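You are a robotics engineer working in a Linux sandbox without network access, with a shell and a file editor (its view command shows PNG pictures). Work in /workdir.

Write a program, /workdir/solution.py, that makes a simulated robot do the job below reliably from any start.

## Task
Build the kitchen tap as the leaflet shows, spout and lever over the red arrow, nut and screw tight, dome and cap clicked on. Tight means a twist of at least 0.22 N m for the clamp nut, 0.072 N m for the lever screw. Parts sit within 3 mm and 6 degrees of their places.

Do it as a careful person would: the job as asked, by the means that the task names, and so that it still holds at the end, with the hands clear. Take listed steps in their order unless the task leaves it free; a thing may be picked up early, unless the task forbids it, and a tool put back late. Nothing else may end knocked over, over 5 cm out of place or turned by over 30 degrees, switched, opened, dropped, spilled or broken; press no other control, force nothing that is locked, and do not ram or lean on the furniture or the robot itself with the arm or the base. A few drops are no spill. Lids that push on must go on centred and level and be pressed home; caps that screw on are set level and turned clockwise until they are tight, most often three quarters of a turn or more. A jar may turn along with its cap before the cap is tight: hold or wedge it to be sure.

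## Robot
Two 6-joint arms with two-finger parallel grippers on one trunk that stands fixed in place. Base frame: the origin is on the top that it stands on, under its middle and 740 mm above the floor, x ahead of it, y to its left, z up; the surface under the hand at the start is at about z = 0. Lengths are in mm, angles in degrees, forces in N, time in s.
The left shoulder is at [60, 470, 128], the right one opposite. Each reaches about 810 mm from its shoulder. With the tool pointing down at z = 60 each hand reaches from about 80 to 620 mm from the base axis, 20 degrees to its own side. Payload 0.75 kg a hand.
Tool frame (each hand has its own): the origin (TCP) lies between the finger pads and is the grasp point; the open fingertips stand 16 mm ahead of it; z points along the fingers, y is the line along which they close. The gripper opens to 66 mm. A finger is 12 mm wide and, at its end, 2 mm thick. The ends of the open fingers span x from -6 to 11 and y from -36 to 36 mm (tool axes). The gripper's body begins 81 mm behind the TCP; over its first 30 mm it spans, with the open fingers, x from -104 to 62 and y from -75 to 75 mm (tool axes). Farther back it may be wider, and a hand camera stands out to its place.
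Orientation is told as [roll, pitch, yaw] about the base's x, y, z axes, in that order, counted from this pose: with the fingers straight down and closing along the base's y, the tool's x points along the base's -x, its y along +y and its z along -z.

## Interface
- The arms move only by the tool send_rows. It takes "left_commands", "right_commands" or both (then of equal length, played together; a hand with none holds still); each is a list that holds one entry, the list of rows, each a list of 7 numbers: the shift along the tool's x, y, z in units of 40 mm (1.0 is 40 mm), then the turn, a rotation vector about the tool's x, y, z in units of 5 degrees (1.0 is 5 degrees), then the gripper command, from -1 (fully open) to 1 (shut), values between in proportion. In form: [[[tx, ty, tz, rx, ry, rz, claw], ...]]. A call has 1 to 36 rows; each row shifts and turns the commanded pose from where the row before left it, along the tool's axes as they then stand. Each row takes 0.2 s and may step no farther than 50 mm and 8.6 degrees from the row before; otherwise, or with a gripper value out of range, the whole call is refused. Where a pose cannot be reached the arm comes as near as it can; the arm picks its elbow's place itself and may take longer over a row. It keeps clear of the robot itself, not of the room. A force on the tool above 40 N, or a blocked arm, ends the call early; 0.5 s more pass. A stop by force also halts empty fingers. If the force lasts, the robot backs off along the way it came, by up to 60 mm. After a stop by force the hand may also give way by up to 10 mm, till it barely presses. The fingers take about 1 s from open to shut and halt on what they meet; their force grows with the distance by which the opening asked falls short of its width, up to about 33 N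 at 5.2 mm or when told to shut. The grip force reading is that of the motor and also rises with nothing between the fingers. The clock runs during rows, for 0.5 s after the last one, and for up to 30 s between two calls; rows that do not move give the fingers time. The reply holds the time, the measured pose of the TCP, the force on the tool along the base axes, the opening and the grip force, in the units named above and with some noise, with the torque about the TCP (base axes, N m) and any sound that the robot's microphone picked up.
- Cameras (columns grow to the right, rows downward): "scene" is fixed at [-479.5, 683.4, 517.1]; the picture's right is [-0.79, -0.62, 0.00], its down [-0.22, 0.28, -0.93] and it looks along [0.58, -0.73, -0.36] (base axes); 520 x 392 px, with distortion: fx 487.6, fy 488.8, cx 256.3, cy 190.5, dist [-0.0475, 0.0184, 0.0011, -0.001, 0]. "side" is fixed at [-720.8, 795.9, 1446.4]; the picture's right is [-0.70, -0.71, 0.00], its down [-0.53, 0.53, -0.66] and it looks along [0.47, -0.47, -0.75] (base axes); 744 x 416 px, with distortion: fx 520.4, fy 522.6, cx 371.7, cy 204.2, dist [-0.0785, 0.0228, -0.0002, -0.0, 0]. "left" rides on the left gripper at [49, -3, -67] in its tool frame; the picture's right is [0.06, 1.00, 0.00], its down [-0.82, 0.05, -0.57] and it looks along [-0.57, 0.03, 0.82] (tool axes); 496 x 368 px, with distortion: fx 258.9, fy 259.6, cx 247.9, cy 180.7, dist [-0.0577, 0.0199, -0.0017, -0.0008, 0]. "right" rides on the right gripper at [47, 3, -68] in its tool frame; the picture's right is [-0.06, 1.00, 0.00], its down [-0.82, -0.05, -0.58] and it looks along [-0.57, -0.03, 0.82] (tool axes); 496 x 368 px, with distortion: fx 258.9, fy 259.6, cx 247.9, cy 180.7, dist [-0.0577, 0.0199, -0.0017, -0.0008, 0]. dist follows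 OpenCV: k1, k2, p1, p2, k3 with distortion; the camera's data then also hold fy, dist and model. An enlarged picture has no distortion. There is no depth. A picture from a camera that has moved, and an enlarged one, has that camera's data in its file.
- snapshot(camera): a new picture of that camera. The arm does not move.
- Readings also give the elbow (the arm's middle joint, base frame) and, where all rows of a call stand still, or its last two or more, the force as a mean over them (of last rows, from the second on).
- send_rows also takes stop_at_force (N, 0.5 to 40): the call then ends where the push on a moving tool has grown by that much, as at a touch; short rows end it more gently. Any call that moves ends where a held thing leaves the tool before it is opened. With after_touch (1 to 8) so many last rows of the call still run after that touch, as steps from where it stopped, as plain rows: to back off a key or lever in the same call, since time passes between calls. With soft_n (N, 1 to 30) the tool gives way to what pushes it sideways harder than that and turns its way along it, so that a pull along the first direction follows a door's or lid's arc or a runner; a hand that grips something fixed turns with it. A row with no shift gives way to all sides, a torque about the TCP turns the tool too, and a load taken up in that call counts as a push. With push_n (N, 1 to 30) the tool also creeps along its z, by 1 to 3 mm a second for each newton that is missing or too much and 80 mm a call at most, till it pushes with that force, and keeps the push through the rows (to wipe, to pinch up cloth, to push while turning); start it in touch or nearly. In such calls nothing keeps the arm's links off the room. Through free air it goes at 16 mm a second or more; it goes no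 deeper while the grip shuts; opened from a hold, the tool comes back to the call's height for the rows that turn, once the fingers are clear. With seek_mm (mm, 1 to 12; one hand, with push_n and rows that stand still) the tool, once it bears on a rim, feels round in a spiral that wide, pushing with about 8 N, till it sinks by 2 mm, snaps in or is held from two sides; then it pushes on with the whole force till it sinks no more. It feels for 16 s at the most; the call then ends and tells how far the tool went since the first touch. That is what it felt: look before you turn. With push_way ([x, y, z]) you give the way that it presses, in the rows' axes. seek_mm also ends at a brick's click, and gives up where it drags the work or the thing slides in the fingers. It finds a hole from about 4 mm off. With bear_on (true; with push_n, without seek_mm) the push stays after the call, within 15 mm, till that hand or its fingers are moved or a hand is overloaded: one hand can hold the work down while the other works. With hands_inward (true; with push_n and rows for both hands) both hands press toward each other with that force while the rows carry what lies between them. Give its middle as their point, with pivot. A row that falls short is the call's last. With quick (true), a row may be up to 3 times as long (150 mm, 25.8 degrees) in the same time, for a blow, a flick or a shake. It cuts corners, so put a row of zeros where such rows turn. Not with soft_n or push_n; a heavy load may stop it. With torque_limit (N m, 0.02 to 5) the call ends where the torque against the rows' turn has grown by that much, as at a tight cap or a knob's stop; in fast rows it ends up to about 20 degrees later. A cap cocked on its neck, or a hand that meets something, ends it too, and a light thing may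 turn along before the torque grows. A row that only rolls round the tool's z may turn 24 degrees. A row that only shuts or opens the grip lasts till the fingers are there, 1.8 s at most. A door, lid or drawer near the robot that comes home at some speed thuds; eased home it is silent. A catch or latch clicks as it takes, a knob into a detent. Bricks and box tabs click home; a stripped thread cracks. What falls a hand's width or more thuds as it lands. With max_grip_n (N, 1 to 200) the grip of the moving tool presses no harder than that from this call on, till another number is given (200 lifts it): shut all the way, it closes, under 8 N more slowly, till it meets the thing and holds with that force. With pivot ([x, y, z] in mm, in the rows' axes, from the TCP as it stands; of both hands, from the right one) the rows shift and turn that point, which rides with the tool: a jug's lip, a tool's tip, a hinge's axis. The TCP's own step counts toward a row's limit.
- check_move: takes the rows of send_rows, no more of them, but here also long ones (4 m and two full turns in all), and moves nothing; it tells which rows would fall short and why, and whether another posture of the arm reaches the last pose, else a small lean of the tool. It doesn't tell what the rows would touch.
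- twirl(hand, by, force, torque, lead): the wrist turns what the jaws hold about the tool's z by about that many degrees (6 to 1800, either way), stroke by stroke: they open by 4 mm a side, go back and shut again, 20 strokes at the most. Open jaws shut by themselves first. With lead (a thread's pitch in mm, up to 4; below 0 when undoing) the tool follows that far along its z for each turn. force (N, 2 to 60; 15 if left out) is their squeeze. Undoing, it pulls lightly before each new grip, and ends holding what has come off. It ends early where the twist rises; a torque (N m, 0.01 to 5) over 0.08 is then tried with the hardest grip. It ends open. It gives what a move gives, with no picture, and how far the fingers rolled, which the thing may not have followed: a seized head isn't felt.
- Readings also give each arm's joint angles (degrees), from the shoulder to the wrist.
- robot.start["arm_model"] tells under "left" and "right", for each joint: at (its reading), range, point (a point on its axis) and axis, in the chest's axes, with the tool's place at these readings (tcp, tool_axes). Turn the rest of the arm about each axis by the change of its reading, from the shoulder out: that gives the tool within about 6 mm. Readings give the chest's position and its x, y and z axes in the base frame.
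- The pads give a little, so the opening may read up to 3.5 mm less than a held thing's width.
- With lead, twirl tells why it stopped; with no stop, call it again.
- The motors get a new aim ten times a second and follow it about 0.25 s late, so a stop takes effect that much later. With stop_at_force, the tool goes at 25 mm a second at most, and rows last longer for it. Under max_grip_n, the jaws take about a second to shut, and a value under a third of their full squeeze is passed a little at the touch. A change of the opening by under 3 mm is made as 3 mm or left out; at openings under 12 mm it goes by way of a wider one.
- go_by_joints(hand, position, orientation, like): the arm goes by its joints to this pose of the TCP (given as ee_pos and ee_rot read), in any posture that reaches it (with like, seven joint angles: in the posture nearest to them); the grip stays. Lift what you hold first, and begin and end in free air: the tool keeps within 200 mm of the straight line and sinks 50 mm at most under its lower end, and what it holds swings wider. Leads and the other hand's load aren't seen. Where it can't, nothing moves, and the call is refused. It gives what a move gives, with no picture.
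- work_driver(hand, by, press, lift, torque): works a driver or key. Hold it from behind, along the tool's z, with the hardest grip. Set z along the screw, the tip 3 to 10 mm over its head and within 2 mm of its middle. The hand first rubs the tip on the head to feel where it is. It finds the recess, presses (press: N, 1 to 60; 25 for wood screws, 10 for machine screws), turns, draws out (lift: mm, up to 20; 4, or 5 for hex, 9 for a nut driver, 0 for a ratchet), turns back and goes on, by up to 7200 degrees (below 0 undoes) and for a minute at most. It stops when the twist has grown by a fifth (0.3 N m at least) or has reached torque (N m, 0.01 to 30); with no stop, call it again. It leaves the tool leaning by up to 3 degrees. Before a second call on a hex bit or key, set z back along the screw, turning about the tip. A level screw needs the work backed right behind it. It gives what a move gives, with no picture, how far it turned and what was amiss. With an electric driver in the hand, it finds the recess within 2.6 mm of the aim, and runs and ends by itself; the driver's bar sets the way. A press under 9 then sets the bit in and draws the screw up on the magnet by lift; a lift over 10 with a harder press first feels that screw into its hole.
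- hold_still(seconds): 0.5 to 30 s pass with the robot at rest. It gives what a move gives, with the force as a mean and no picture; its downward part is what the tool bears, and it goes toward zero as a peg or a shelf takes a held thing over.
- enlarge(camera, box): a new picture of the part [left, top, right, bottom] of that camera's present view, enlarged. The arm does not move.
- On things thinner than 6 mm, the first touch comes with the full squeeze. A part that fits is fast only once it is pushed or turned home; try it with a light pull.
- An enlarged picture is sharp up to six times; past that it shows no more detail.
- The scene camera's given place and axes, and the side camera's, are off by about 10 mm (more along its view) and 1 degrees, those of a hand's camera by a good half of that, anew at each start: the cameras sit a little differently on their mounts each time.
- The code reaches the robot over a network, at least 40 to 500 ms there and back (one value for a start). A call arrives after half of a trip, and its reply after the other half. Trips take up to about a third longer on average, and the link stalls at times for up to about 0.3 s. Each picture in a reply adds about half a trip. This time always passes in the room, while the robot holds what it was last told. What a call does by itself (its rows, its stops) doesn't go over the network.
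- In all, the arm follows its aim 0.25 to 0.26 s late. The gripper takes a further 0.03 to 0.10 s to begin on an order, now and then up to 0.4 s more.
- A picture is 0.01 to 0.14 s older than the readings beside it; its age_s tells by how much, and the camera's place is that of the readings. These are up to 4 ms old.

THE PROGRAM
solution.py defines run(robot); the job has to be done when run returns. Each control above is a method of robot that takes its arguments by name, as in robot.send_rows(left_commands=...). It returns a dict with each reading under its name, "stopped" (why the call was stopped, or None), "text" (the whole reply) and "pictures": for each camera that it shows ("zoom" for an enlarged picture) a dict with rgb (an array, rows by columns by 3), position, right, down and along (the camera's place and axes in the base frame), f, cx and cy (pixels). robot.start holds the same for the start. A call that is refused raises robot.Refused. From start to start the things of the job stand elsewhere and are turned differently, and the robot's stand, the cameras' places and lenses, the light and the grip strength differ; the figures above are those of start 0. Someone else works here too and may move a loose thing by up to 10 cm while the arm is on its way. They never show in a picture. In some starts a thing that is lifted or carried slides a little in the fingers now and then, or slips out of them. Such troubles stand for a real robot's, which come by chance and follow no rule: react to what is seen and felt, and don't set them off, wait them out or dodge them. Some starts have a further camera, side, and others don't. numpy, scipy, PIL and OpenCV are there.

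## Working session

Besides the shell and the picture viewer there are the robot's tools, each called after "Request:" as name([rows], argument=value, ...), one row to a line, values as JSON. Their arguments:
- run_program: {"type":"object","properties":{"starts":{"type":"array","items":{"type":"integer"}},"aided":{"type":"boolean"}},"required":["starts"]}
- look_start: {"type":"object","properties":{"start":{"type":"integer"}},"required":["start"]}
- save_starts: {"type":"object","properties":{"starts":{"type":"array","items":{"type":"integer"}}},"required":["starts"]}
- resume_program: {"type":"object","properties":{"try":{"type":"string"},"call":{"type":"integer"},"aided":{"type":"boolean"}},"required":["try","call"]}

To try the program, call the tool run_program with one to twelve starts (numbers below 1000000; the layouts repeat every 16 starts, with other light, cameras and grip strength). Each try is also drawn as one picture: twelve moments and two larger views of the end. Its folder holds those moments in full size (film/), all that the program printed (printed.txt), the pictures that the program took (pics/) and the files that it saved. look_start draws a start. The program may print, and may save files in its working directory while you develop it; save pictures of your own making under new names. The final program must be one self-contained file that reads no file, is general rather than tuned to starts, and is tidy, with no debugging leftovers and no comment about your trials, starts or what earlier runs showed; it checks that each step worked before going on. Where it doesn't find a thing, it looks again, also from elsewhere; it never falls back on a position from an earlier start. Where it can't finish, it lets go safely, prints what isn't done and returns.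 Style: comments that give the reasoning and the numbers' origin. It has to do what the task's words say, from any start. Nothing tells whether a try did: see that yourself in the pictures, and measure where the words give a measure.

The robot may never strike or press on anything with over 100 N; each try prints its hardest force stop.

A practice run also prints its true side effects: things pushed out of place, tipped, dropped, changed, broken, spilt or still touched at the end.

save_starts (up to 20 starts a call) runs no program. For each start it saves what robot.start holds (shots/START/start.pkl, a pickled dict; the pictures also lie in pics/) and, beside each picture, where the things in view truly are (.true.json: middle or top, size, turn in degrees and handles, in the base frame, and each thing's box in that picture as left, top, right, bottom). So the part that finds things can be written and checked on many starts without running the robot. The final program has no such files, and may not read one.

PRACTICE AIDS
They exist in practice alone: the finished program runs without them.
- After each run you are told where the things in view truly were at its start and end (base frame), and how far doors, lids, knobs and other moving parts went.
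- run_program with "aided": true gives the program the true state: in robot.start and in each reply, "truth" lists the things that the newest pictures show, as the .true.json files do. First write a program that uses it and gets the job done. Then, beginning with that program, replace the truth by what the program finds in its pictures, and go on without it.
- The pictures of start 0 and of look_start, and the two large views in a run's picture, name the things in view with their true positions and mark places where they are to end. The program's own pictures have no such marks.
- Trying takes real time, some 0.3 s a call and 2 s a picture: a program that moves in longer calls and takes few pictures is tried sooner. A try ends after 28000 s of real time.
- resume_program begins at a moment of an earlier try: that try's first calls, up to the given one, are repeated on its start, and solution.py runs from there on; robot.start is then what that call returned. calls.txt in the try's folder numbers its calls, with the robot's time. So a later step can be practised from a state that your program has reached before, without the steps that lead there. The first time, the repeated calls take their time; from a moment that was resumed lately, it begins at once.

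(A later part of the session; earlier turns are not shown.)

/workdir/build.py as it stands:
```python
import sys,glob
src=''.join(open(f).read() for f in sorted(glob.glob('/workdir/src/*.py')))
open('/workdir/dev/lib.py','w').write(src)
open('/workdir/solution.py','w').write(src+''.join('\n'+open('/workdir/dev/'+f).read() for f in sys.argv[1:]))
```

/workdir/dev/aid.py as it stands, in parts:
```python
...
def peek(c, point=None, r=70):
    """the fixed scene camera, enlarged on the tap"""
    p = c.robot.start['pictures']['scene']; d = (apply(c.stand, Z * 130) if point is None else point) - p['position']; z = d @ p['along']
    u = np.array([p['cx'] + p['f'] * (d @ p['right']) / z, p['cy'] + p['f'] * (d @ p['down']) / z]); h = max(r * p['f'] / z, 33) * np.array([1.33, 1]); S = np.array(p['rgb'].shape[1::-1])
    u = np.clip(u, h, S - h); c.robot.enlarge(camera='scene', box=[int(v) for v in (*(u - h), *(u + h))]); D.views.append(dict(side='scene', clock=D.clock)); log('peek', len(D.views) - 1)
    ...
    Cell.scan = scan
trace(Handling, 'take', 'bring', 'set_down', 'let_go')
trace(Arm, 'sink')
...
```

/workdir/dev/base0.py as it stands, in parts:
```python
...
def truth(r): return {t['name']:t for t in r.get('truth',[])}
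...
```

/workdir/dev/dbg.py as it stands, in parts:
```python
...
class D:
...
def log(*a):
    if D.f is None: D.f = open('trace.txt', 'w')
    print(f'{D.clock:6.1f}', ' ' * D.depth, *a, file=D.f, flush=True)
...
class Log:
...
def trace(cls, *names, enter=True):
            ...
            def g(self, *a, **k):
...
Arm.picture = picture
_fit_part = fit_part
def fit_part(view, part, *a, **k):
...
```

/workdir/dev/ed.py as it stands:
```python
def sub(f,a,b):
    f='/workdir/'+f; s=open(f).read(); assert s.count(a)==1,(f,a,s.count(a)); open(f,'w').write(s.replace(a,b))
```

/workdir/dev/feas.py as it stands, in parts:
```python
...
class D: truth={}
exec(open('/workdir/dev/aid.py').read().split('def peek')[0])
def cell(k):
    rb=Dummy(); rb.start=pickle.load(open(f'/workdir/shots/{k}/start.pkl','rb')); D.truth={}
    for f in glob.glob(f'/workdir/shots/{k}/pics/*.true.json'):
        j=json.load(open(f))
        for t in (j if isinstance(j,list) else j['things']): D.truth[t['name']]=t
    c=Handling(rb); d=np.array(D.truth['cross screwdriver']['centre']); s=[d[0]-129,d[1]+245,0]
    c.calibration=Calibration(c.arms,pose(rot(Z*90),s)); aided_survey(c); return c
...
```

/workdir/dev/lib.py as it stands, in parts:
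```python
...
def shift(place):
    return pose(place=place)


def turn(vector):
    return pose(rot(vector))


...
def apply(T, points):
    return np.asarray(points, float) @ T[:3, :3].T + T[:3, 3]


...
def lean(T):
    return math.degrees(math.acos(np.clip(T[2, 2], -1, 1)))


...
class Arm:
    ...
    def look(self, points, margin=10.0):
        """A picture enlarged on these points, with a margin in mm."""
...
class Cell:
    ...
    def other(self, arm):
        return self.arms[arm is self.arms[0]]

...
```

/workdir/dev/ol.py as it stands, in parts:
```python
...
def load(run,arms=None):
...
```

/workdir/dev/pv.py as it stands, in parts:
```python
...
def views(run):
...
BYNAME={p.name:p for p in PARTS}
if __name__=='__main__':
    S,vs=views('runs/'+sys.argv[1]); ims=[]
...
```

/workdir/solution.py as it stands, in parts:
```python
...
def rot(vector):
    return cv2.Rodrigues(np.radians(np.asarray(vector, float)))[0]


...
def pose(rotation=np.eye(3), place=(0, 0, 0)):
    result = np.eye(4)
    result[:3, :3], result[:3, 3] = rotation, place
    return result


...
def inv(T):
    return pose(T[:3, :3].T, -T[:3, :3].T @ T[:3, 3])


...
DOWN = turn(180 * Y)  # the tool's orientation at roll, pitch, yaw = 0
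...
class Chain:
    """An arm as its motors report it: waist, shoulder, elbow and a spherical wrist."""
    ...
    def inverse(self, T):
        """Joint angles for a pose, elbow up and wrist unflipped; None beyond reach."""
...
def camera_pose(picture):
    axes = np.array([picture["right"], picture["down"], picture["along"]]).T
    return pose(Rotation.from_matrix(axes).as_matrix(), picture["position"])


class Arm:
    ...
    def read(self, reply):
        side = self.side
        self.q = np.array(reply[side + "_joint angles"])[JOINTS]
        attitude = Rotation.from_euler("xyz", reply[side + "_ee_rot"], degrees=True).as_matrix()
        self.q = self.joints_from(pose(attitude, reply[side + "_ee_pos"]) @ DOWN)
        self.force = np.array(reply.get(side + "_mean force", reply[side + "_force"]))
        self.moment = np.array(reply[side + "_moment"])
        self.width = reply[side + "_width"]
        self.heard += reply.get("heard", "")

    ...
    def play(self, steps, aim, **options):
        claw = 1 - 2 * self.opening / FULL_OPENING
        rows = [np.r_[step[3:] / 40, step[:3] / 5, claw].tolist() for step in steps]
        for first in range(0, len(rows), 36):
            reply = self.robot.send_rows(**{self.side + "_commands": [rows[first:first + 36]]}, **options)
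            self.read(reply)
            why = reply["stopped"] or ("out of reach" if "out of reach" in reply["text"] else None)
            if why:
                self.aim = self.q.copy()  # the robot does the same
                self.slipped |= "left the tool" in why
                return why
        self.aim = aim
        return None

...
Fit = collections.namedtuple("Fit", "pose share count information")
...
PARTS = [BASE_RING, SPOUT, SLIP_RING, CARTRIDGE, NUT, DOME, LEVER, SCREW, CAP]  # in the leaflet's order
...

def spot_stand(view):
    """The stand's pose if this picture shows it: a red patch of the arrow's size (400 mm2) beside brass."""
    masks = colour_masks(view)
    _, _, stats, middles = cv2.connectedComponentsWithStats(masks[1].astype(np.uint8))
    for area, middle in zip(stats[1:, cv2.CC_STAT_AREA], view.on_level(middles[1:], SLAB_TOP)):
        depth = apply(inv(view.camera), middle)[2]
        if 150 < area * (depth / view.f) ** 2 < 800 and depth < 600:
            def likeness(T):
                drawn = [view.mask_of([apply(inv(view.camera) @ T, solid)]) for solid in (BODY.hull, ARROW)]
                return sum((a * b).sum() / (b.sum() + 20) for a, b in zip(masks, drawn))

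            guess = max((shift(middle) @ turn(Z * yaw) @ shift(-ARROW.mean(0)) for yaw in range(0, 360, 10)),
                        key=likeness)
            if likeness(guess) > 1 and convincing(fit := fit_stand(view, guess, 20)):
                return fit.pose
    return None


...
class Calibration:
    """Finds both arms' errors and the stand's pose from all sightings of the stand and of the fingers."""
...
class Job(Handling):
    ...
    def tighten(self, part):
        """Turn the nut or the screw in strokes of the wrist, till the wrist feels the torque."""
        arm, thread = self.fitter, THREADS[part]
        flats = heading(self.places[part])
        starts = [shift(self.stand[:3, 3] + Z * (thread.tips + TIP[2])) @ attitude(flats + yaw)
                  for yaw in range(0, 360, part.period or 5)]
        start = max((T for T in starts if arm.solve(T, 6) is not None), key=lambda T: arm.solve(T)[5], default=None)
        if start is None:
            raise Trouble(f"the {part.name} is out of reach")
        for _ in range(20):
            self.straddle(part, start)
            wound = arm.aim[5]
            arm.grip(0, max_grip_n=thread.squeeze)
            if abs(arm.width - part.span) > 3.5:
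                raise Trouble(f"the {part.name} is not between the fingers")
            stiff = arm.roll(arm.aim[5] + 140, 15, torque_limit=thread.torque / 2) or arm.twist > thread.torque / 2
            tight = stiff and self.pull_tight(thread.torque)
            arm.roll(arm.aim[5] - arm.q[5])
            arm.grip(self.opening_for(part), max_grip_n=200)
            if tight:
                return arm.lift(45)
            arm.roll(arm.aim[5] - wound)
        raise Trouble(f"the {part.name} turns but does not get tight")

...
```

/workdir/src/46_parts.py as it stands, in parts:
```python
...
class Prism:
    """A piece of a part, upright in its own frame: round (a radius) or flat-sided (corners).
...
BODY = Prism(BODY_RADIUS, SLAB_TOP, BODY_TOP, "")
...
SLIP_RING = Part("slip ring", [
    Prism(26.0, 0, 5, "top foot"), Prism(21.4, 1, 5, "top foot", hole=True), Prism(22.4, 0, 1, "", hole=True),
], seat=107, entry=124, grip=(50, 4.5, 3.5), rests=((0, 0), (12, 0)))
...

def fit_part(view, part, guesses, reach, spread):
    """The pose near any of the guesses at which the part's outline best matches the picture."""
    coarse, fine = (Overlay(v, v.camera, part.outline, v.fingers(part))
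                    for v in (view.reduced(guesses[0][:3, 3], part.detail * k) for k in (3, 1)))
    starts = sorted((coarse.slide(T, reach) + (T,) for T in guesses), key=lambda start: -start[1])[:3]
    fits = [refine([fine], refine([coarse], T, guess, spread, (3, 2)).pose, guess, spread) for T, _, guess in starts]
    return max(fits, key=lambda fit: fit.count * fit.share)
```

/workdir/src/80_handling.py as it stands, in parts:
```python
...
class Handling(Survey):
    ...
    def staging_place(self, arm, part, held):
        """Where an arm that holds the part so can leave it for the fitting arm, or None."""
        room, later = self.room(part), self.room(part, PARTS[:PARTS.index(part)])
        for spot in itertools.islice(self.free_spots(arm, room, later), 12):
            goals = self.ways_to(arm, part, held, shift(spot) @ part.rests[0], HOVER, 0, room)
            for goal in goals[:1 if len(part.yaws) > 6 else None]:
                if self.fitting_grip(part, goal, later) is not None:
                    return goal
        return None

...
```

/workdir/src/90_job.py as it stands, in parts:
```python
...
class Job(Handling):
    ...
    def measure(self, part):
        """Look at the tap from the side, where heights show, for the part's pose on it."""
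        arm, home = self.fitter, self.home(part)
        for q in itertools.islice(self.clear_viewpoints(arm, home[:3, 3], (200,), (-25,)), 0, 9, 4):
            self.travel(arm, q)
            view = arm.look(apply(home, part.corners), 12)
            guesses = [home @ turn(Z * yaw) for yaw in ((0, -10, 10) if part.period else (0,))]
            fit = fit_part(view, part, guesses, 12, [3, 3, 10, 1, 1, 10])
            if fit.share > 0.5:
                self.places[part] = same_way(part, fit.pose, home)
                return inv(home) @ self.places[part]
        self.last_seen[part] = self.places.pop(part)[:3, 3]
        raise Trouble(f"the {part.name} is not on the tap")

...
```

Request:
run_program(starts=[16,19,28,22], aided=true)

```text
start 16: the program ran to its end; ended at 124 s after 69 calls; force stops 0; side effects: none; picture: runs/016_start16/film.png
truly, at the start (base frame, mm): base ring middle [141.0, 1.0, 5.0], turned -170.0 degrees; tap spout middle [290.0, 313.0, 43.0], turned -90.0 degrees; slip ring middle [165.0, 322.0, 15.0], turned -89.0 degrees; tap cartridge middle [228.0, -172.0, 33.0], turned -131.0 degrees; tap lever middle [315.0, -24.0, 7.0], turned -67.0 degrees; clamp nut middle [339.0, 98.0, 7.0], turned 77.0 degrees; dome cover middle [39.0, -275.0, 12.0], turned 120.0 degrees; lever screw middle [152.0, 98.0, 4.0], turned -6.0 degrees; lever cap middle [241.0, -255.0, 5.0], turned 145.0 degrees; cross screwdriver middle [359.0, -185.0, 106.0], turned 92.0 degrees; leaflet middle [508.0, 69.0, 133.0], turned -84.0 degrees
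truly, at the end (base frame, mm): base ring middle [141.0, 1.0, 5.0], turned -170.0 degrees; tap spout middle [290.0, 313.0, 43.0], turned -90.0 degrees; slip ring middle [165.0, 322.0, 15.0], turned -89.0 degrees; tap cartridge middle [228.0, -172.0, 33.0], turned -131.0 degrees; tap lever middle [315.0, -24.0, 7.0], turned -67.0 degrees; clamp nut middle [339.0, 98.0, 7.0], turned 77.0 degrees; dome cover middle [39.0, -275.0, 12.0], turned 120.0 degrees; lever screw middle [152.0, 98.0, 4.0], turned -6.0 degrees; lever cap middle [241.0, -255.0, 5.0], turned 145.0 degrees; cross screwdriver middle [359.0, -185.0, 106.0], turned 92.0 degrees; leaflet middle [508.0, 69.0, 133.0], turned -84.0 degrees
CRASH ^^^^^^^^
  [Previous line repeated 982 more times]
RecursionError: maximum recursion depth exceeded

start 19: the program ran to its end; ended at 123 s after 72 calls; force stops 0; side effects: none; picture: runs/016_start19/film.png
truly, at the start (base frame, mm): base ring middle [215.0, -122.0, 5.0], turned -74.0 degrees; tap spout middle [373.0, 119.0, 28.0], turned 158.0 degrees; slip ring middle [215.0, 270.0, 15.0], turned -90.0 degrees; tap cartridge middle [496.0, -186.0, 33.0], turned -130.0 degrees; tap lever middle [361.0, -100.0, 7.0], turned -176.0 degrees; clamp nut middle [261.0, -264.0, 7.0], turned -49.0 degrees; dome cover middle [159.0, -267.0, 12.0], turned 29.0 degrees; lever screw middle [459.0, -76.0, 3.0], turned -22.0 degrees; lever cap middle [173.0, -32.0, 5.0], turned -104.0 degrees; cross screwdriver middle [409.0, -235.0, 106.0], turned 92.0 degrees; leaflet middle [606.0, 102.0, 133.0], turned -91.0 degrees
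truly, at the end (base frame, mm): base ring middle [215.0, -122.0, 5.0], turned -74.0 degrees; tap spout middle [373.0, 119.0, 28.0], turned 158.0 degrees; slip ring middle [215.0, 270.0, 15.0], turned -90.0 degrees; tap cartridge middle [496.0, -186.0, 33.0], turned -130.0 degrees; tap lever middle [361.0, -100.0, 7.0], turned -176.0 degrees; clamp nut middle [261.0, -264.0, 7.0], turned -49.0 degrees; dome cover middle [159.0, -267.0, 12.0], turned 29.0 degrees; lever screw middle [459.0, -76.0, 3.0], turned -22.0 degrees; lever cap middle [173.0, -32.0, 5.0], turned -104.0 degrees; cross screwdriver middle [409.0, -235.0, 106.0], turned 92.0 degrees; leaflet middle [606.0, 102.0, 133.0], turned -91.0 degrees
CRASH ^^^^^^^^
  [Previous line repeated 979 more times]
RecursionError: maximum recursion depth exceeded

start 28: the program ran to its end; ended at 131 s after 70 calls; force stops 0; side effects: none; picture: runs/016_start28/film.png
truly, at the start (base frame, mm): base ring middle [155.0, 192.0, 5.0], turned 0.0 degrees; tap spout middle [340.0, 263.0, 43.0], turned -90.0 degrees; slip ring middle [215.0, 270.0, 15.0], turned -90.0 degrees; tap cartridge middle [426.0, 117.0, 33.0], turned 22.0 degrees; tap lever middle [397.0, -16.0, 7.0], turned 29.0 degrees; clamp nut middle [366.0, -356.0, 7.0], turned -152.0 degrees; dome cover middle [217.0, -118.0, 12.0], turned 3.0 degrees; lever screw middle [195.0, -7.0, 3.0], turned 70.0 degrees; lever cap middle [345.0, -255.0, 5.0], turned -147.0 degrees; cross screwdriver middle [409.0, -235.0, 106.0], turned 92.0 degrees; leaflet middle [597.0, 130.0, 133.0], turned -83.0 degrees
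truly, at the end (base frame, mm): base ring middle [155.0, 192.0, 5.0], turned 0.0 degrees; tap spout middle [340.0, 263.0, 43.0], turned -90.0 degrees; slip ring middle [215.0, 270.0, 15.0], turned -90.0 degrees; tap cartridge middle [426.0, 117.0, 33.0], turned 22.0 degrees; tap lever middle [397.0, -16.0, 7.0], turned 29.0 degrees; clamp nut middle [366.0, -356.0, 7.0], turned -152.0 degrees; dome cover middle [217.0, -118.0, 12.0], turned 3.0 degrees; lever screw middle [195.0, -7.0, 3.0], turned 70.0 degrees; lever cap middle [345.0, -255.0, 5.0], turned -147.0 degrees; cross screwdriver middle [409.0, -235.0, 106.0], turned 92.0 degrees; leaflet middle [597.0, 130.0, 133.0], turned -83.0 degrees
CRASH ^^^^^^^^
  [Previous line repeated 982 more times]
RecursionError: maximum recursion depth exceeded

start 22: the program ran to its end; ended at 113 s after 68 calls; force stops 0; side effects: none; picture: runs/016_start22/film.png
truly, at the start (base frame, mm): base ring middle [119.0, 128.0, 5.0], turned -37.0 degrees; tap spout middle [425.0, 263.0, 28.0], turned -81.0 degrees; slip ring middle [270.0, 320.0, 15.0], turned -88.0 degrees; tap cartridge middle [250.0, -169.0, 33.0], turned 174.0 degrees; tap lever middle [90.0, -310.0, 7.0], turned -64.0 degrees; clamp nut middle [416.0, -362.0, 7.0], turned 153.0 degrees; dome cover middle [568.0, -224.0, 12.0], turned -119.0 degrees; lever screw middle [276.0, 205.0, 3.0], turned 160.0 degrees; lever cap middle [330.0, 178.0, 5.0], turned -17.0 degrees; cross screwdriver middle [459.0, -184.0, 106.0], turned 92.0 degrees; leaflet middle [616.0, 127.0, 133.0], turned -96.0 degrees
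truly, at the end (base frame, mm): base ring middle [119.0, 128.0, 5.0], turned -37.0 degrees; tap spout middle [425.0, 263.0, 28.0], turned -81.0 degrees; slip ring middle [270.0, 320.0, 15.0], turned -88.0 degrees; tap cartridge middle [250.0, -169.0, 33.0], turned 174.0 degrees; tap lever middle [90.0, -310.0, 7.0], turned -64.0 degrees; clamp nut middle [416.0, -362.0, 7.0], turned 153.0 degrees; dome cover middle [568.0, -224.0, 12.0], turned -119.0 degrees; lever screw middle [276.0, 205.0, 3.0], turned 160.0 degrees; lever cap middle [330.0, 178.0, 5.0], turned -17.0 degrees; leaflet middle [616.0, 127.0, 133.0], turned -96.0 degrees; cross screwdriver middle [459.0, -184.0, 106.0], turned 92.0 degrees
CRASH ^^^^^^^^
  [Previous line repeated 981 more times]
RecursionError: maximum recursion depth exceeded
```

```bash
cd /workdir && export OMP_NUM_THREADS=1 && python3 - <<'E'
s=open('dev/aid.py').read(); open('dev/aid.py','w').write(s[:s.index("trace(Handling, 'take'")])
E
cat > dev/smoke.py <<'E'
"""runs solution.py against a kinematic stand-in with vision stubbed: catches plain coding slips"""
import sys,os,pickle,json,glob,numpy as np
os.makedirs('/tmp/smoke',exist_ok=True); os.chdir('/tmp/smoke')
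G={'__name__':'sol'}; exec(compile(open('/workdir/solution.py').read(),'/workdir/solution.py','exec'),G); globals().update({k:v for k,v in G.items() if k!='__name__'})
k=int(sys.argv[1]); truth={}
for f in glob.glob(f'/workdir/shots/{k}/pics/*.true.json'):
    j=json.load(open(f)); truth.update({t['name']:t for t in (j if isinstance(j,list) else j['things'])})
class R:
    class Refused(Exception): pass
    def __init__(s):
        s.start=pickle.load(open(f'/workdir/shots/{k}/start.pkl','rb')); s.start['truth']=list(truth.values()); s.t=0; s.turned=0
        s.ch={d:Chain(s.start,d) for d in('left','right')}; s.T={d:c.tool for d,c in s.ch.items()}; s.w={d:66 for d in s.ch}
    def reply(s):
        r=dict(clock=s.t,stopped=None,text='')
        for d,c in s.ch.items():
            q=c.inverse(s.T[d]); r.update({d+'_joint angles':np.insert(q,2,0).tolist(),d+'_ee_pos':s.T[d][:3,3].tolist(),d+'_ee_rot':Rotation.from_matrix((s.T[d]@DOWN)[:3,:3]).as_euler('xyz',degrees=True).tolist(),d+'_force':[0,0,1.],d+'_moment':[0,0,.5*(s.turned>900 and s.w[d]<50)],d+'_width':s.w[d]})
        return r
    def send_rows(s,**kw):
        for d in s.ch:
            for row in kw.get(d+'_commands',[[]])[0]:
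                row=np.array(row); assert np.linalg.norm(row[:3])*40<=50 and np.linalg.norm(row[3:6])*5<=(8.6 if row[:5].any() else 24),row
                s.T[d]=s.T[d]@pose(rot(row[3:6]*5),row[:3]*40); s.t+=.2
                if 'torque_limit' in kw: s.turned+=row[5]*5
                c=D.cell; a=c.arms[d=='right']; p=a.part or PARTS[min(len(c.done),8)]; s.w[d]=p.span if row[6]>.99 else (1-row[6])*33
        s.t+=.7; return s.reply()
    def go_by_joints(s,hand,position,orientation,like):
        s.T[hand]=pose(Rotation.from_euler('xyz',orientation,degrees=True).as_matrix(),position)@DOWN; return s.reply()
    def hold_still(s,seconds): return s.reply()
    def snapshot(s,camera): return dict(pictures={camera:s.start['pictures'][camera]},text='')
    def enlarge(s,camera,box):
        p=dict(s.start['pictures'][camera])
        if camera in s.ch:
            C=s.T[camera]@inv(s.ch[camera].tool)@camera_pose(p); p.update(position=C[:3,3],right=C[:3,0],down=C[:3,1],along=C[:3,2])
        return dict(pictures={'zoom':p},text='')
d=truth['cross screwdriver']['centre']; S=pose(rot(Z*90),[d[0]-129,d[1]+245,0])
G['spot_stand']=lambda v:S; Calibration.add_stand=Calibration.add_fingers=lambda *a:True
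G['_fit_part']=lambda v,p,g,*a,**k:Fit(g[0],1.,50,np.eye(6))
G['run'](R()); os.system('tail -n 14 trace.txt | cut -c1-170' if 'Traceback' in open('trace.txt').read() else 'tail -n 1 trace.txt')
E
python3 build.py dbg.py aid.py tr.py x2.py; python3 dev/smoke.py 6
```

```text
  File "/workdir/solution.py", line 1385, in fetch
    self.bring(part)
    ~~~~~~~~~~^^^^^^
  File "/workdir/solution.py", line 1583, in g
    try: r = fn(self, *a, **k)
             ~~^^^^^^^^^^^^^^^
  File "/workdir/solution.py", line 1290, in bring
    arm, grip, goal = self.plan_to_bring(part)
                      ~~~~~~~~~~~~~~~~~~^^^^^^
  File "/workdir/solution.py", line 1286, in plan_to_bring
    raise Trouble(f"the {part.name} lies where neither hand can take it")
sol.Trouble: the cap lies where neither hand can take it

 822.9  cpu 25
CRASH ame} lies where neither hand can take it")
sol.Trouble: the cap lies where neither hand can take it
```

Request:
run_program(starts=[16,19,28,22], aided=true)

```text
start 16: the program ran to its end; ended at 301 s after 208 calls; force stops 0; side effects: none; picture: runs/017_start16/film.png
truly, at the start (base frame, mm): base ring middle [141.0, 1.0, 5.0], turned -170.0 degrees; tap spout middle [290.0, 313.0, 43.0], turned -90.0 degrees; slip ring middle [165.0, 322.0, 15.0], turned -89.0 degrees; tap cartridge middle [228.0, -172.0, 33.0], turned -131.0 degrees; tap lever middle [315.0, -24.0, 7.0], turned -67.0 degrees; clamp nut middle [339.0, 98.0, 7.0], turned 77.0 degrees; dome cover middle [39.0, -275.0, 12.0], turned 120.0 degrees; lever screw middle [152.0, 98.0, 4.0], turned -6.0 degrees; lever cap middle [241.0, -255.0, 5.0], turned 145.0 degrees; cross screwdriver middle [359.0, -185.0, 106.0], turned 92.0 degrees;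 leaflet middle [508.0, 69.0, 133.0], turned -84.0 degrees
truly, at the end (base frame, mm): base ring middle [230.0, 60.0, 55.0], turned 120.0 degrees; tap spout middle [231.0, 144.0, 101.0], turned -91.0 degrees; slip ring middle [230.0, 61.0, 109.0], turned -75.0 degrees; tap cartridge middle [228.0, -172.0, 33.0], turned -131.0 degrees; tap lever middle [315.0, -24.0, 7.0], turned -67.0 degrees; clamp nut middle [339.0, 98.0, 7.0], turned 77.0 degrees; dome cover middle [39.0, -275.0, 12.0], turned 120.0 degrees; lever screw middle [152.0, 98.0, 4.0], turned -6.0 degrees; lever cap middle [241.0, -255.0, 5.0], turned 145.0 degrees; leaflet middle [508.0, 69.0, 133.0], turned -84.0 degrees; cross screwdriver middle [359.0, -185.0, 106.0], turned 92.0 degrees
CRASH ouble(f"the {part.name} is not where it was")
<run_path>.Trouble: the slip ring is not where it was

start 19: the program ran to its end; ended at 330 s after 230 calls; force stops 0; side effects: none; picture: runs/017_start19/film.png
truly, at the start (base frame, mm): base ring middle [215.0, -122.0, 5.0], turned -74.0 degrees; tap spout middle [373.0, 119.0, 28.0], turned 158.0 degrees; slip ring middle [215.0, 270.0, 15.0], turned -90.0 degrees; tap cartridge middle [496.0, -186.0, 33.0], turned -130.0 degrees; tap lever middle [361.0, -100.0, 7.0], turned -176.0 degrees; clamp nut middle [261.0, -264.0, 7.0], turned -49.0 degrees; dome cover middle [159.0, -267.0, 12.0], turned 29.0 degrees; lever screw middle [459.0, -76.0, 3.0], turned -22.0 degrees; lever cap middle [173.0, -32.0, 5.0], turned -104.0 degrees; cross screwdriver middle [409.0, -235.0, 106.0], turned 92.0 degrees; leaflet middle [606.0, 102.0, 133.0], turned -91.0 degrees
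truly, at the end (base frame, mm): base ring middle [279.0, 10.0, 55.0], turned 120.0 degrees; tap spout middle [280.0, 94.0, 101.0], turned -90.0 degrees; slip ring middle [280.0, 11.0, 109.0], turned 119.0 degrees; tap cartridge middle [496.0, -186.0, 33.0], turned -130.0 degrees; tap lever middle [361.0, -100.0, 7.0], turned -176.0 degrees; clamp nut middle [261.0, -264.0, 7.0], turned -49.0 degrees; dome cover middle [159.0, -267.0, 12.0], turned 29.0 degrees; lever screw middle [459.0, -76.0, 3.0], turned -22.0 degrees; lever cap middle [173.0, -32.0, 5.0], turned -104.0 degrees; cross screwdriver middle [409.0, -235.0, 106.0], turned 92.0 degrees; leaflet middle [606.0, 102.0, 133.0], turned -91.0 degrees
CRASH ouble(f"the {part.name} is not where it was")
<run_path>.Trouble: the slip ring is not where it was

start 28: the program ran to its end; ended at 308 s after 195 calls; force stops 0; side effects: none; picture: runs/017_start28/film.png
truly, at the start (base frame, mm): base ring middle [155.0, 192.0, 5.0], turned 0.0 degrees; tap spout middle [340.0, 263.0, 43.0], turned -90.0 degrees; slip ring middle [215.0, 270.0, 15.0], turned -90.0 degrees; tap cartridge middle [426.0, 117.0, 33.0], turned 22.0 degrees; tap lever middle [397.0, -16.0, 7.0], turned 29.0 degrees; clamp nut middle [366.0, -356.0, 7.0], turned -152.0 degrees; dome cover middle [217.0, -118.0, 12.0], turned 3.0 degrees; lever screw middle [195.0, -7.0, 3.0], turned 70.0 degrees; lever cap middle [345.0, -255.0, 5.0], turned -147.0 degrees; cross screwdriver middle [409.0, -235.0, 106.0], turned 92.0 degrees; leaflet middle [597.0, 130.0, 133.0], turned -83.0 degrees
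truly, at the end (base frame, mm): base ring middle [279.0, 10.0, 55.0], turned -60.0 degrees; tap spout middle [280.0, 94.0, 101.0], turned -90.0 degrees; slip ring middle [280.0, 11.0, 109.0], turned -60.0 degrees; tap cartridge middle [426.0, 117.0, 33.0], turned 22.0 degrees; tap lever middle [397.0, -16.0, 7.0], turned 29.0 degrees; clamp nut middle [366.0, -356.0, 7.0], turned -152.0 degrees; dome cover middle [217.0, -118.0, 12.0], turned 3.0 degrees; lever screw middle [195.0, -7.0, 3.0], turned 70.0 degrees; lever cap middle [345.0, -255.0, 5.0], turned -147.0 degrees; cross screwdriver middle [409.0, -235.0, 106.0], turned 92.0 degrees; leaflet middle [597.0, 130.0, 133.0], turned -83.0 degrees
CRASH ouble(f"the {part.name} is not where it was")
<run_path>.Trouble: the slip ring is not where it was

start 22: the program ran to its end; ended at 304 s after 227 calls; force stops 0; side effects: none; picture: runs/017_start22/film.png
truly, at the start (base frame, mm): base ring middle [119.0, 128.0, 5.0], turned -37.0 degrees; tap spout middle [425.0, 263.0, 28.0], turned -81.0 degrees; slip ring middle [270.0, 320.0, 15.0], turned -88.0 degrees; tap cartridge middle [250.0, -169.0, 33.0], turned 174.0 degrees; tap lever middle [90.0, -310.0, 7.0], turned -64.0 degrees; clamp nut middle [416.0, -362.0, 7.0], turned 153.0 degrees; dome cover middle [568.0, -224.0, 12.0], turned -119.0 degrees; lever screw middle [276.0, 205.0, 3.0], turned 160.0 degrees; lever cap middle [330.0, 178.0, 5.0], turned -17.0 degrees; cross screwdriver middle [459.0, -184.0, 106.0], turned 92.0 degrees; leaflet middle [616.0, 127.0, 133.0], turned -96.0 degrees
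truly, at the end (base frame, mm): base ring middle [329.0, 60.0, 55.0], turned -16.0 degrees; tap spout middle [328.0, 144.0, 101.0], turned -88.0 degrees; slip ring middle [330.0, 60.0, 109.0], turned 120.0 degrees; tap cartridge middle [250.0, -169.0, 33.0], turned 174.0 degrees; tap lever middle [90.0, -310.0, 7.0], turned -64.0 degrees; clamp nut middle [416.0, -362.0, 7.0], turned 153.0 degrees; dome cover middle [568.0, -224.0, 12.0], turned -119.0 degrees; lever screw middle [276.0, 205.0, 3.0], turned 160.0 degrees; lever cap middle [196.0, 21.0, 5.0], turned -179.0 degrees; cross screwdriver middle [459.0, -184.0, 106.0], turned 92.0 degrees; leaflet middle [616.0, 127.0, 133.0], turned -96.0 degrees
CRASH ouble(f"the {part.name} is not where it was")
<run_path>.Trouble: the slip ring is not where it was
```

```bash
cd /workdir && grep -h "fit v\|RESULT" runs/017_start*/trace.txt | sed 's/  */ /g' | awk '{printf "%s %s %s %s; ", $3,$4,$(NF-1),$NF; if ($2=="RESULT") print ""}' | cut -c1-200 | head -14; i=$(grep "fit v" runs/017_start16/trace.txt | tail -n 6 | awk '{print substr($3,2)}' | tr '\n' ' '); python3 dev/pv.py 017_start16 v/a.png 3 0.8 $i
```

```text
v29 base s0.99 n150); v30 base s0.96 n136); v31 base s0.96 n137); v32 base s0.59 n89); base ring [50.0, 60.0]); 
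v34 spout s0.83 n111); v35 spout s0.94 n97); v36 spout s0.92 n94); v37 spout s0.71 n90); spout [ [54.0, 147.0]); 
v39 slip s0.91 n139); v40 slip s0.84 n119); v41 slip s0.78 n110); v42 slip s0.23 n35); v43 slip s0.48 n73); v44 slip s0.39 n59); slip ring [106.0, 113.0]); 
v47 slip s0.33 n51); v50 slip s0.30 n45); v31 base s0.82 n125); v32 base s0.95 n133); v33 base s0.94 n131); v34 base s1.00 n149); v35 base s0.99 n135); v36 base s0.92 n125); v37 base s0.61 n93); base 
v39 spout s0.93 n117); v40 spout s0.91 n87); v41 spout s0.88 n84); v42 spout s0.64 n75); spout [-0.2 [54.0, 147.0]); 
v44 slip s0.95 n148); v45 slip s0.87 n123); v46 slip s0.78 n111); v47 slip s0.38 n57); v48 slip s0.40 n60); v49 slip s0.48 n72); slip ring [106.0, 113.0]); 
v52 slip s0.34 n51); v55 slip s0.30 n45); v29 cap s0.95 n52); v30 cap s0.97 n34); v31 cap s0.97 n33); v33 base s0.84 n128); v34 base s0.95 n133); v35 base s0.93 n130); v36 base s0.56 n85); base ring [
v38 spout s0.90 n113); v39 spout s0.92 n90); v40 spout s0.97 n94); v41 spout s0.64 n73); spout [-0.6 [54.0, 147.0]); 
v43 slip s0.90 n137); v44 slip s0.77 n108); v45 slip s0.76 n106); v46 slip s0.34 n52); v47 slip s0.28 n43); v48 slip s0.39 n58); slip ring [106.0, 113.0]); 
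v51 slip s0.47 n72); v54 slip s0.46 n70); v29 base s0.97 n147); v30 base s0.93 n129); v31 base s0.95 n132); v32 base s0.56 n85); base ring [50.0, 60.0]); 
v34 spout s0.82 n112); v35 spout s0.77 n79); v36 spout s0.86 n88); v37 spout s0.63 n79); spout [ [54.0, 147.0]); 
v39 slip s0.86 n130); v40 slip s0.76 n108); v41 slip s0.74 n105); v42 slip s0.42 n63); v43 slip s0.46 n70); v44 slip s0.39 n59); slip ring [106.0, 113.0]); 
v47 slip s0.26 n40); v50 slip s0.28 n42); 
```

View /workdir/v/a.png

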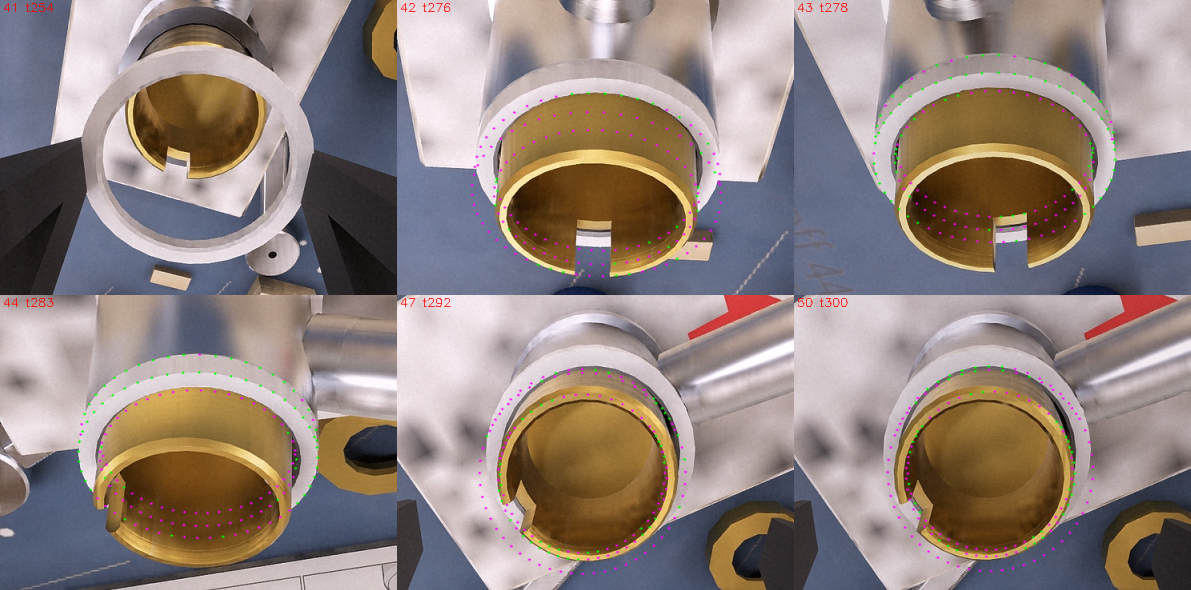

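```bash
cd /workdir && export OMP_NUM_THREADS=1 && python3 - <<'E'
import sys; sys.path.insert(0,'dev')
from ed import sub
sub('src/46_parts.py','''def fit_part(''','''def before(part):
    return PARTS[:PARTS.index(part)]


def built_on(part):
    """The part together with what is on the tap before it, which hides some of its edges."""
    under = [(BODY, 0)] + [(piece, other.seat) for other in before(part) for piece in other.pieces if not piece.hole]
    whole = copy.copy(part)
    whole.pieces = part.pieces + [Prism(piece.radius or piece.corners, piece.low, piece.high, "",
                                        frame=shift(Z * (seat - part.seat)) @ piece.frame) for piece, seat in under]
    return whole


def fit_part(''')
s=open('src/46_parts.py').read()
s+='''

def fit_on_tap(view, part, home):
    """The part's pose on the tap, where it may have stuck at any height above its seat."""
    rises = np.arange(-2, min(part.entry - part.seat, 30) + 4, 2)
    guesses = [shift(Z * rise) @ home @ turn(Z * yaw) for rise in rises for yaw in ((0, -10, 10) if part.period else (0,))]
    return fit_part(view, built_on(part), guesses, 1.5, [3, 3, 10, 1, 1, 3])
'''
open('src/46_parts.py','w').write(s)
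sub('src/90_job.py','''            view = arm.look(apply(home, part.corners), 12)
            guesses = [home @ turn(Z * yaw) for yaw in ((0, -10, 10) if part.period else (0,))]
            fit = fit_part(view, part, guesses, 12, [3, 3, 10, 1, 1, 10])
''','''            fit = fit_on_tap(arm.look(apply(home, part.corners), 12), part, home)
''')
for f in ('src/90_job.py','src/80_handling.py'):
    s=open(f).read(); open(f,'w').write(s.replace('PARTS[:PARTS.index(part)]','before(part)'))
E
python3 build.py dbg.py aid.py tr.py x2.py; cat > /tmp/m.py <<'E'
import sys; sys.path.insert(0,'/workdir/dev')
from pv import *
import time
for run in sys.argv[1:]:
    S,vs=views('runs/'+run); o=[]
    for v in vs:
        for n,T,s,c in getattr(v,'fits',[])[:1]:
            if v.part is None and np.linalg.norm((T-S['stand'])[:2,3])<8:
                p=BYNAME[n]; home=S['stand']@shift(Z*p.seat); f=fit_on_tap(v,p,home); r=inv(home)@f.pose
                o.append(f'{n[:4]} z{r[2,3]:.1f} l{lean(r):.0f} s{f.share:.2f}/{f.count}')
    print(run,'; '.join(o))
E
python3 /tmp/m.py 014_start16 014_start28 015_start16 015_start19 015_start28 017_start16 017_start22
```

```text
014_start16 base z-0.5 l0 s0.82/78; spou z-1.0 l2 s0.78/83; slip z-1.2 l3 s0.63/57; cart z0.7 l2 s0.72/107; clam z-0.4 l0 s0.83/89; dome z-0.4 l0 s0.94/110; leve z-0.0 l4 s0.55/61
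014_start28 
015_start16 base z-0.7 l0 s0.85/79; spou z-1.9 l1 s0.91/80; slip z-1.7 l3 s0.65/60; cart z-0.3 l1 s0.72/101; clam z2.8 l0 s0.86/91; dome z1.6 l0 s0.93/109; leve z-0.2 l3 s0.73/80; scre z-2.0 l0 s0.00/0
015_start19 base z-0.9 l0 s0.84/81; spou z-0.1 l2 s0.79/87; slip z-1.0 l3 s0.53/48; cart z-0.0 l1 s0.67/84; clam z3.3 l0 s0.81/83; dome z14.2 l1 s0.19/21
015_start28 base z-0.8 l0 s0.79/76; spou z-1.5 l1 s0.83/87; slip z-0.5 l3 s0.46/41; cart z-0.6 l0 s0.71/99; clam z2.9 l0 s0.81/84; dome z2.1 l0 s0.91/105; leve z0.1 l4 s0.68/74
017_start16 base z-1.3 l0 s0.85/81; spou z-1.5 l1 s0.90/79; slip z-1.3 l2 s0.60/55; slip z-1.1 l2 s0.63/58; slip z-1.0 l2 s0.58/53; slip z-2.3 l4 s0.62/61; slip z-1.7 l5 s0.61/60
017_start22 base z-1.1 l0 s0.85/81; spou z-0.8 l1 s0.83/63; slip z-0.8 l3 s0.44/40; slip z-1.1 l3 s0.44/40; slip z-0.9 l2 s0.71/65; slip z-0.4 l5 s0.58/60; slip z-3.4 l3 s0.55/55
```

```bash
cd /workdir && export OMP_NUM_THREADS=1 && python3 - <<'E'
import sys; sys.path.insert(0,'dev')
from ed import sub
sub('src/90_job.py','''            if fit.share > 0.5:
''','''            if fit.share > 0.4:
''')
sub('src/46_parts.py','''Prism(21.4, 1, 5, "top foot", hole=True), Prism(22.4, 0, 1, "", hole=True),''','''Prism(21.4, 0, 5, "top", hole=True),''')
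E
python3 build.py dbg.py aid.py tr.py x2.py; python3 dev/smoke.py 0
```

```text
 780.3  cpu 16
```

Request:
run_program(starts=[16,19,28,22], aided=true)

```text
start 16: the program ran to its end; ended at 914 s after 667 calls; force stops 0; side effects: none; picture: runs/018_start16/film.png
truly, at the start (base frame, mm): base ring middle [141.0, 1.0, 5.0], turned -170.0 degrees; tap spout middle [290.0, 313.0, 43.0], turned -90.0 degrees; slip ring middle [165.0, 322.0, 15.0], turned -89.0 degrees; tap cartridge middle [228.0, -172.0, 33.0], turned -131.0 degrees; tap lever middle [315.0, -24.0, 7.0], turned -67.0 degrees; clamp nut middle [339.0, 98.0, 7.0], turned 77.0 degrees; dome cover middle [39.0, -275.0, 12.0], turned 120.0 degrees; lever screw middle [152.0, 98.0, 4.0], turned -6.0 degrees; lever cap middle [241.0, -255.0, 5.0], turned 145.0 degrees; cross screwdriver middle [359.0, -185.0, 106.0], turned 92.0 degrees; leaflet middle [508.0, 69.0, 133.0], turned -84.0 degrees
truly, at the end (base frame, mm): base ring middle [230.0, 60.0, 55.0], turned 120.0 degrees; tap spout middle [231.0, 144.0, 101.0], turned -91.0 degrees; slip ring middle [230.0, 61.0, 109.0], turned -76.0 degrees; tap cartridge middle [230.0, 58.0, 124.0], turned -89.0 degrees; tap lever middle [230.0, 93.0, 151.0], turned -89.0 degrees; clamp nut middle [230.0, 60.0, 122.0], turned 46.0 degrees; dome cover middle [230.0, 60.0, 124.0], turned 121.0 degrees; lever screw middle [219.0, 104.0, 53.0], turned -149.0 degrees; lever cap middle [241.0, -255.0, 5.0], turned 145.0 degrees; leaflet middle [508.0, 69.0, 133.0], turned -84.0 degrees; cross screwdriver middle [359.0, -185.0, 106.0], turned 92.0 degrees
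CRASH e {part.name} is not between the fingers")
<run_path>.Trouble: the screw is not between the fingers

start 19: the program ran to its end; ended at 634 s after 433 calls; force stops 0; side effects: none; picture: runs/018_start19/film.png
truly, at the start (base frame, mm): base ring middle [215.0, -122.0, 5.0], turned -74.0 degrees; tap spout middle [373.0, 119.0, 28.0], turned 158.0 degrees; slip ring middle [215.0, 270.0, 15.0], turned -90.0 degrees; tap cartridge middle [496.0, -186.0, 33.0], turned -130.0 degrees; tap lever middle [361.0, -100.0, 7.0], turned -176.0 degrees; clamp nut middle [261.0, -264.0, 7.0], turned -49.0 degrees; dome cover middle [159.0, -267.0, 12.0], turned 29.0 degrees; lever screw middle [459.0, -76.0, 3.0], turned -22.0 degrees; lever cap middle [173.0, -32.0, 5.0], turned -104.0 degrees; cross screwdriver middle [409.0, -235.0, 106.0], turned 92.0 degrees; leaflet middle [606.0, 102.0, 133.0], turned -91.0 degrees
truly, at the end (base frame, mm): base ring middle [279.0, 10.0, 55.0], turned 135.0 degrees; tap spout middle [280.0, 94.0, 101.0], turned -90.0 degrees; slip ring middle [280.0, 10.0, 109.0], turned -60.0 degrees; tap cartridge middle [280.0, 8.0, 124.0], turned -91.0 degrees; tap lever middle [361.0, -100.0, 7.0], turned -176.0 degrees; clamp nut middle [280.0, 10.0, 122.0], turned -131.0 degrees; dome cover middle [159.0, -267.0, 12.0], turned 29.0 degrees; lever screw middle [459.0, -76.0, 3.0], turned -22.0 degrees; lever cap middle [173.0, -32.0, 5.0], turned -104.0 degrees; cross screwdriver middle [409.0, -235.0, 106.0], turned 92.0 degrees
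CRASH se Trouble(f"the {part.name} is not where it was")
<run_path>.Trouble: the dome is not where it was

start 28: the program ran to its end; ended at 773 s after 478 calls; force stops 0; side effects: tap screw is still touched; picture: runs/018_start28/film.png
truly, at the start (base frame, mm): base ring middle [155.0, 192.0, 5.0], turned 0.0 degrees; tap spout middle [340.0, 263.0, 43.0], turned -90.0 degrees; slip ring middle [215.0, 270.0, 15.0], turned -90.0 degrees; tap cartridge middle [426.0, 117.0, 33.0], turned 22.0 degrees; tap lever middle [397.0, -16.0, 7.0], turned 29.0 degrees; clamp nut middle [366.0, -356.0, 7.0], turned -152.0 degrees; dome cover middle [217.0, -118.0, 12.0], turned 3.0 degrees; lever screw middle [195.0, -7.0, 3.0], turned 70.0 degrees; lever cap middle [345.0, -255.0, 5.0], turned -147.0 degrees; cross screwdriver middle [409.0, -235.0, 106.0], turned 92.0 degrees; leaflet middle [597.0, 130.0, 133.0], turned -83.0 degrees
truly, at the end (base frame, mm): base ring middle [280.0, 10.0, 55.0], turned -60.0 degrees; tap spout middle [280.0, 94.0, 101.0], turned -90.0 degrees; slip ring middle [280.0, 11.0, 109.0], turned -60.0 degrees; tap cartridge middle [280.0, 8.0, 124.0], turned -90.0 degrees; tap lever middle [280.0, 43.0, 151.0], turned -90.0 degrees; clamp nut middle [280.0, 10.0, 122.0], turned -136.0 degrees; dome cover middle [280.0, 10.0, 124.0], turned -105.0 degrees; lever screw middle [187.0, -23.0, 106.0], turned 80.0 degrees; lever cap middle [345.0, -255.0, 5.0], turned -147.0 degrees; cross screwdriver middle [409.0, -235.0, 106.0], turned 92.0 degrees; leaflet middle [597.0, 130.0, 133.0], turned -83.0 degrees
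CRASH place to put the {arm.part.name} down")
<run_path>.Trouble: there is no place to put the screw down

start 22: the program ran to its end; ended at 610 s after 461 calls; force stops 0; side effects: none; picture: runs/018_start22/film.png
truly, at the start (base frame, mm): base ring middle [119.0, 128.0, 5.0], turned -37.0 degrees; tap spout middle [425.0, 263.0, 28.0], turned -81.0 degrees; slip ring middle [270.0, 320.0, 15.0], turned -88.0 degrees; tap cartridge middle [250.0, -169.0, 33.0], turned 174.0 degrees; tap lever middle [90.0, -310.0, 7.0], turned -64.0 degrees; clamp nut middle [416.0, -362.0, 7.0], turned 153.0 degrees; dome cover middle [568.0, -224.0, 12.0], turned -119.0 degrees; lever screw middle [276.0, 205.0, 3.0], turned 160.0 degrees; lever cap middle [330.0, 178.0, 5.0], turned -17.0 degrees; cross screwdriver middle [459.0, -184.0, 106.0], turned 92.0 degrees; leaflet middle [616.0, 127.0, 133.0], turned -96.0 degrees
truly, at the end (base frame, mm): base ring middle [330.0, 60.0, 55.0], turned -16.0 degrees; tap spout middle [328.0, 144.0, 101.0], turned -89.0 degrees; slip ring middle [330.0, 60.0, 109.0], turned 120.0 degrees; tap cartridge middle [330.0, 59.0, 124.0], turned -89.0 degrees; tap lever middle [90.0, -310.0, 7.0], turned -64.0 degrees; clamp nut middle [330.0, 60.0, 122.0], turned 80.0 degrees; dome cover middle [568.0, -224.0, 12.0], turned -119.0 degrees; lever screw middle [276.0, 205.0, 3.0], turned 160.0 degrees; lever cap middle [195.0, 30.0, 5.0], turned -179.0 degrees; cross screwdriver middle [459.0, -184.0, 106.0], turned 92.0 degrees; leaflet middle [616.0, 127.0, 133.0], turned -96.0 degrees
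CRASH se Trouble(f"the {part.name} is not where it was")
<run_path>.Trouble: the dome is not where it was
```

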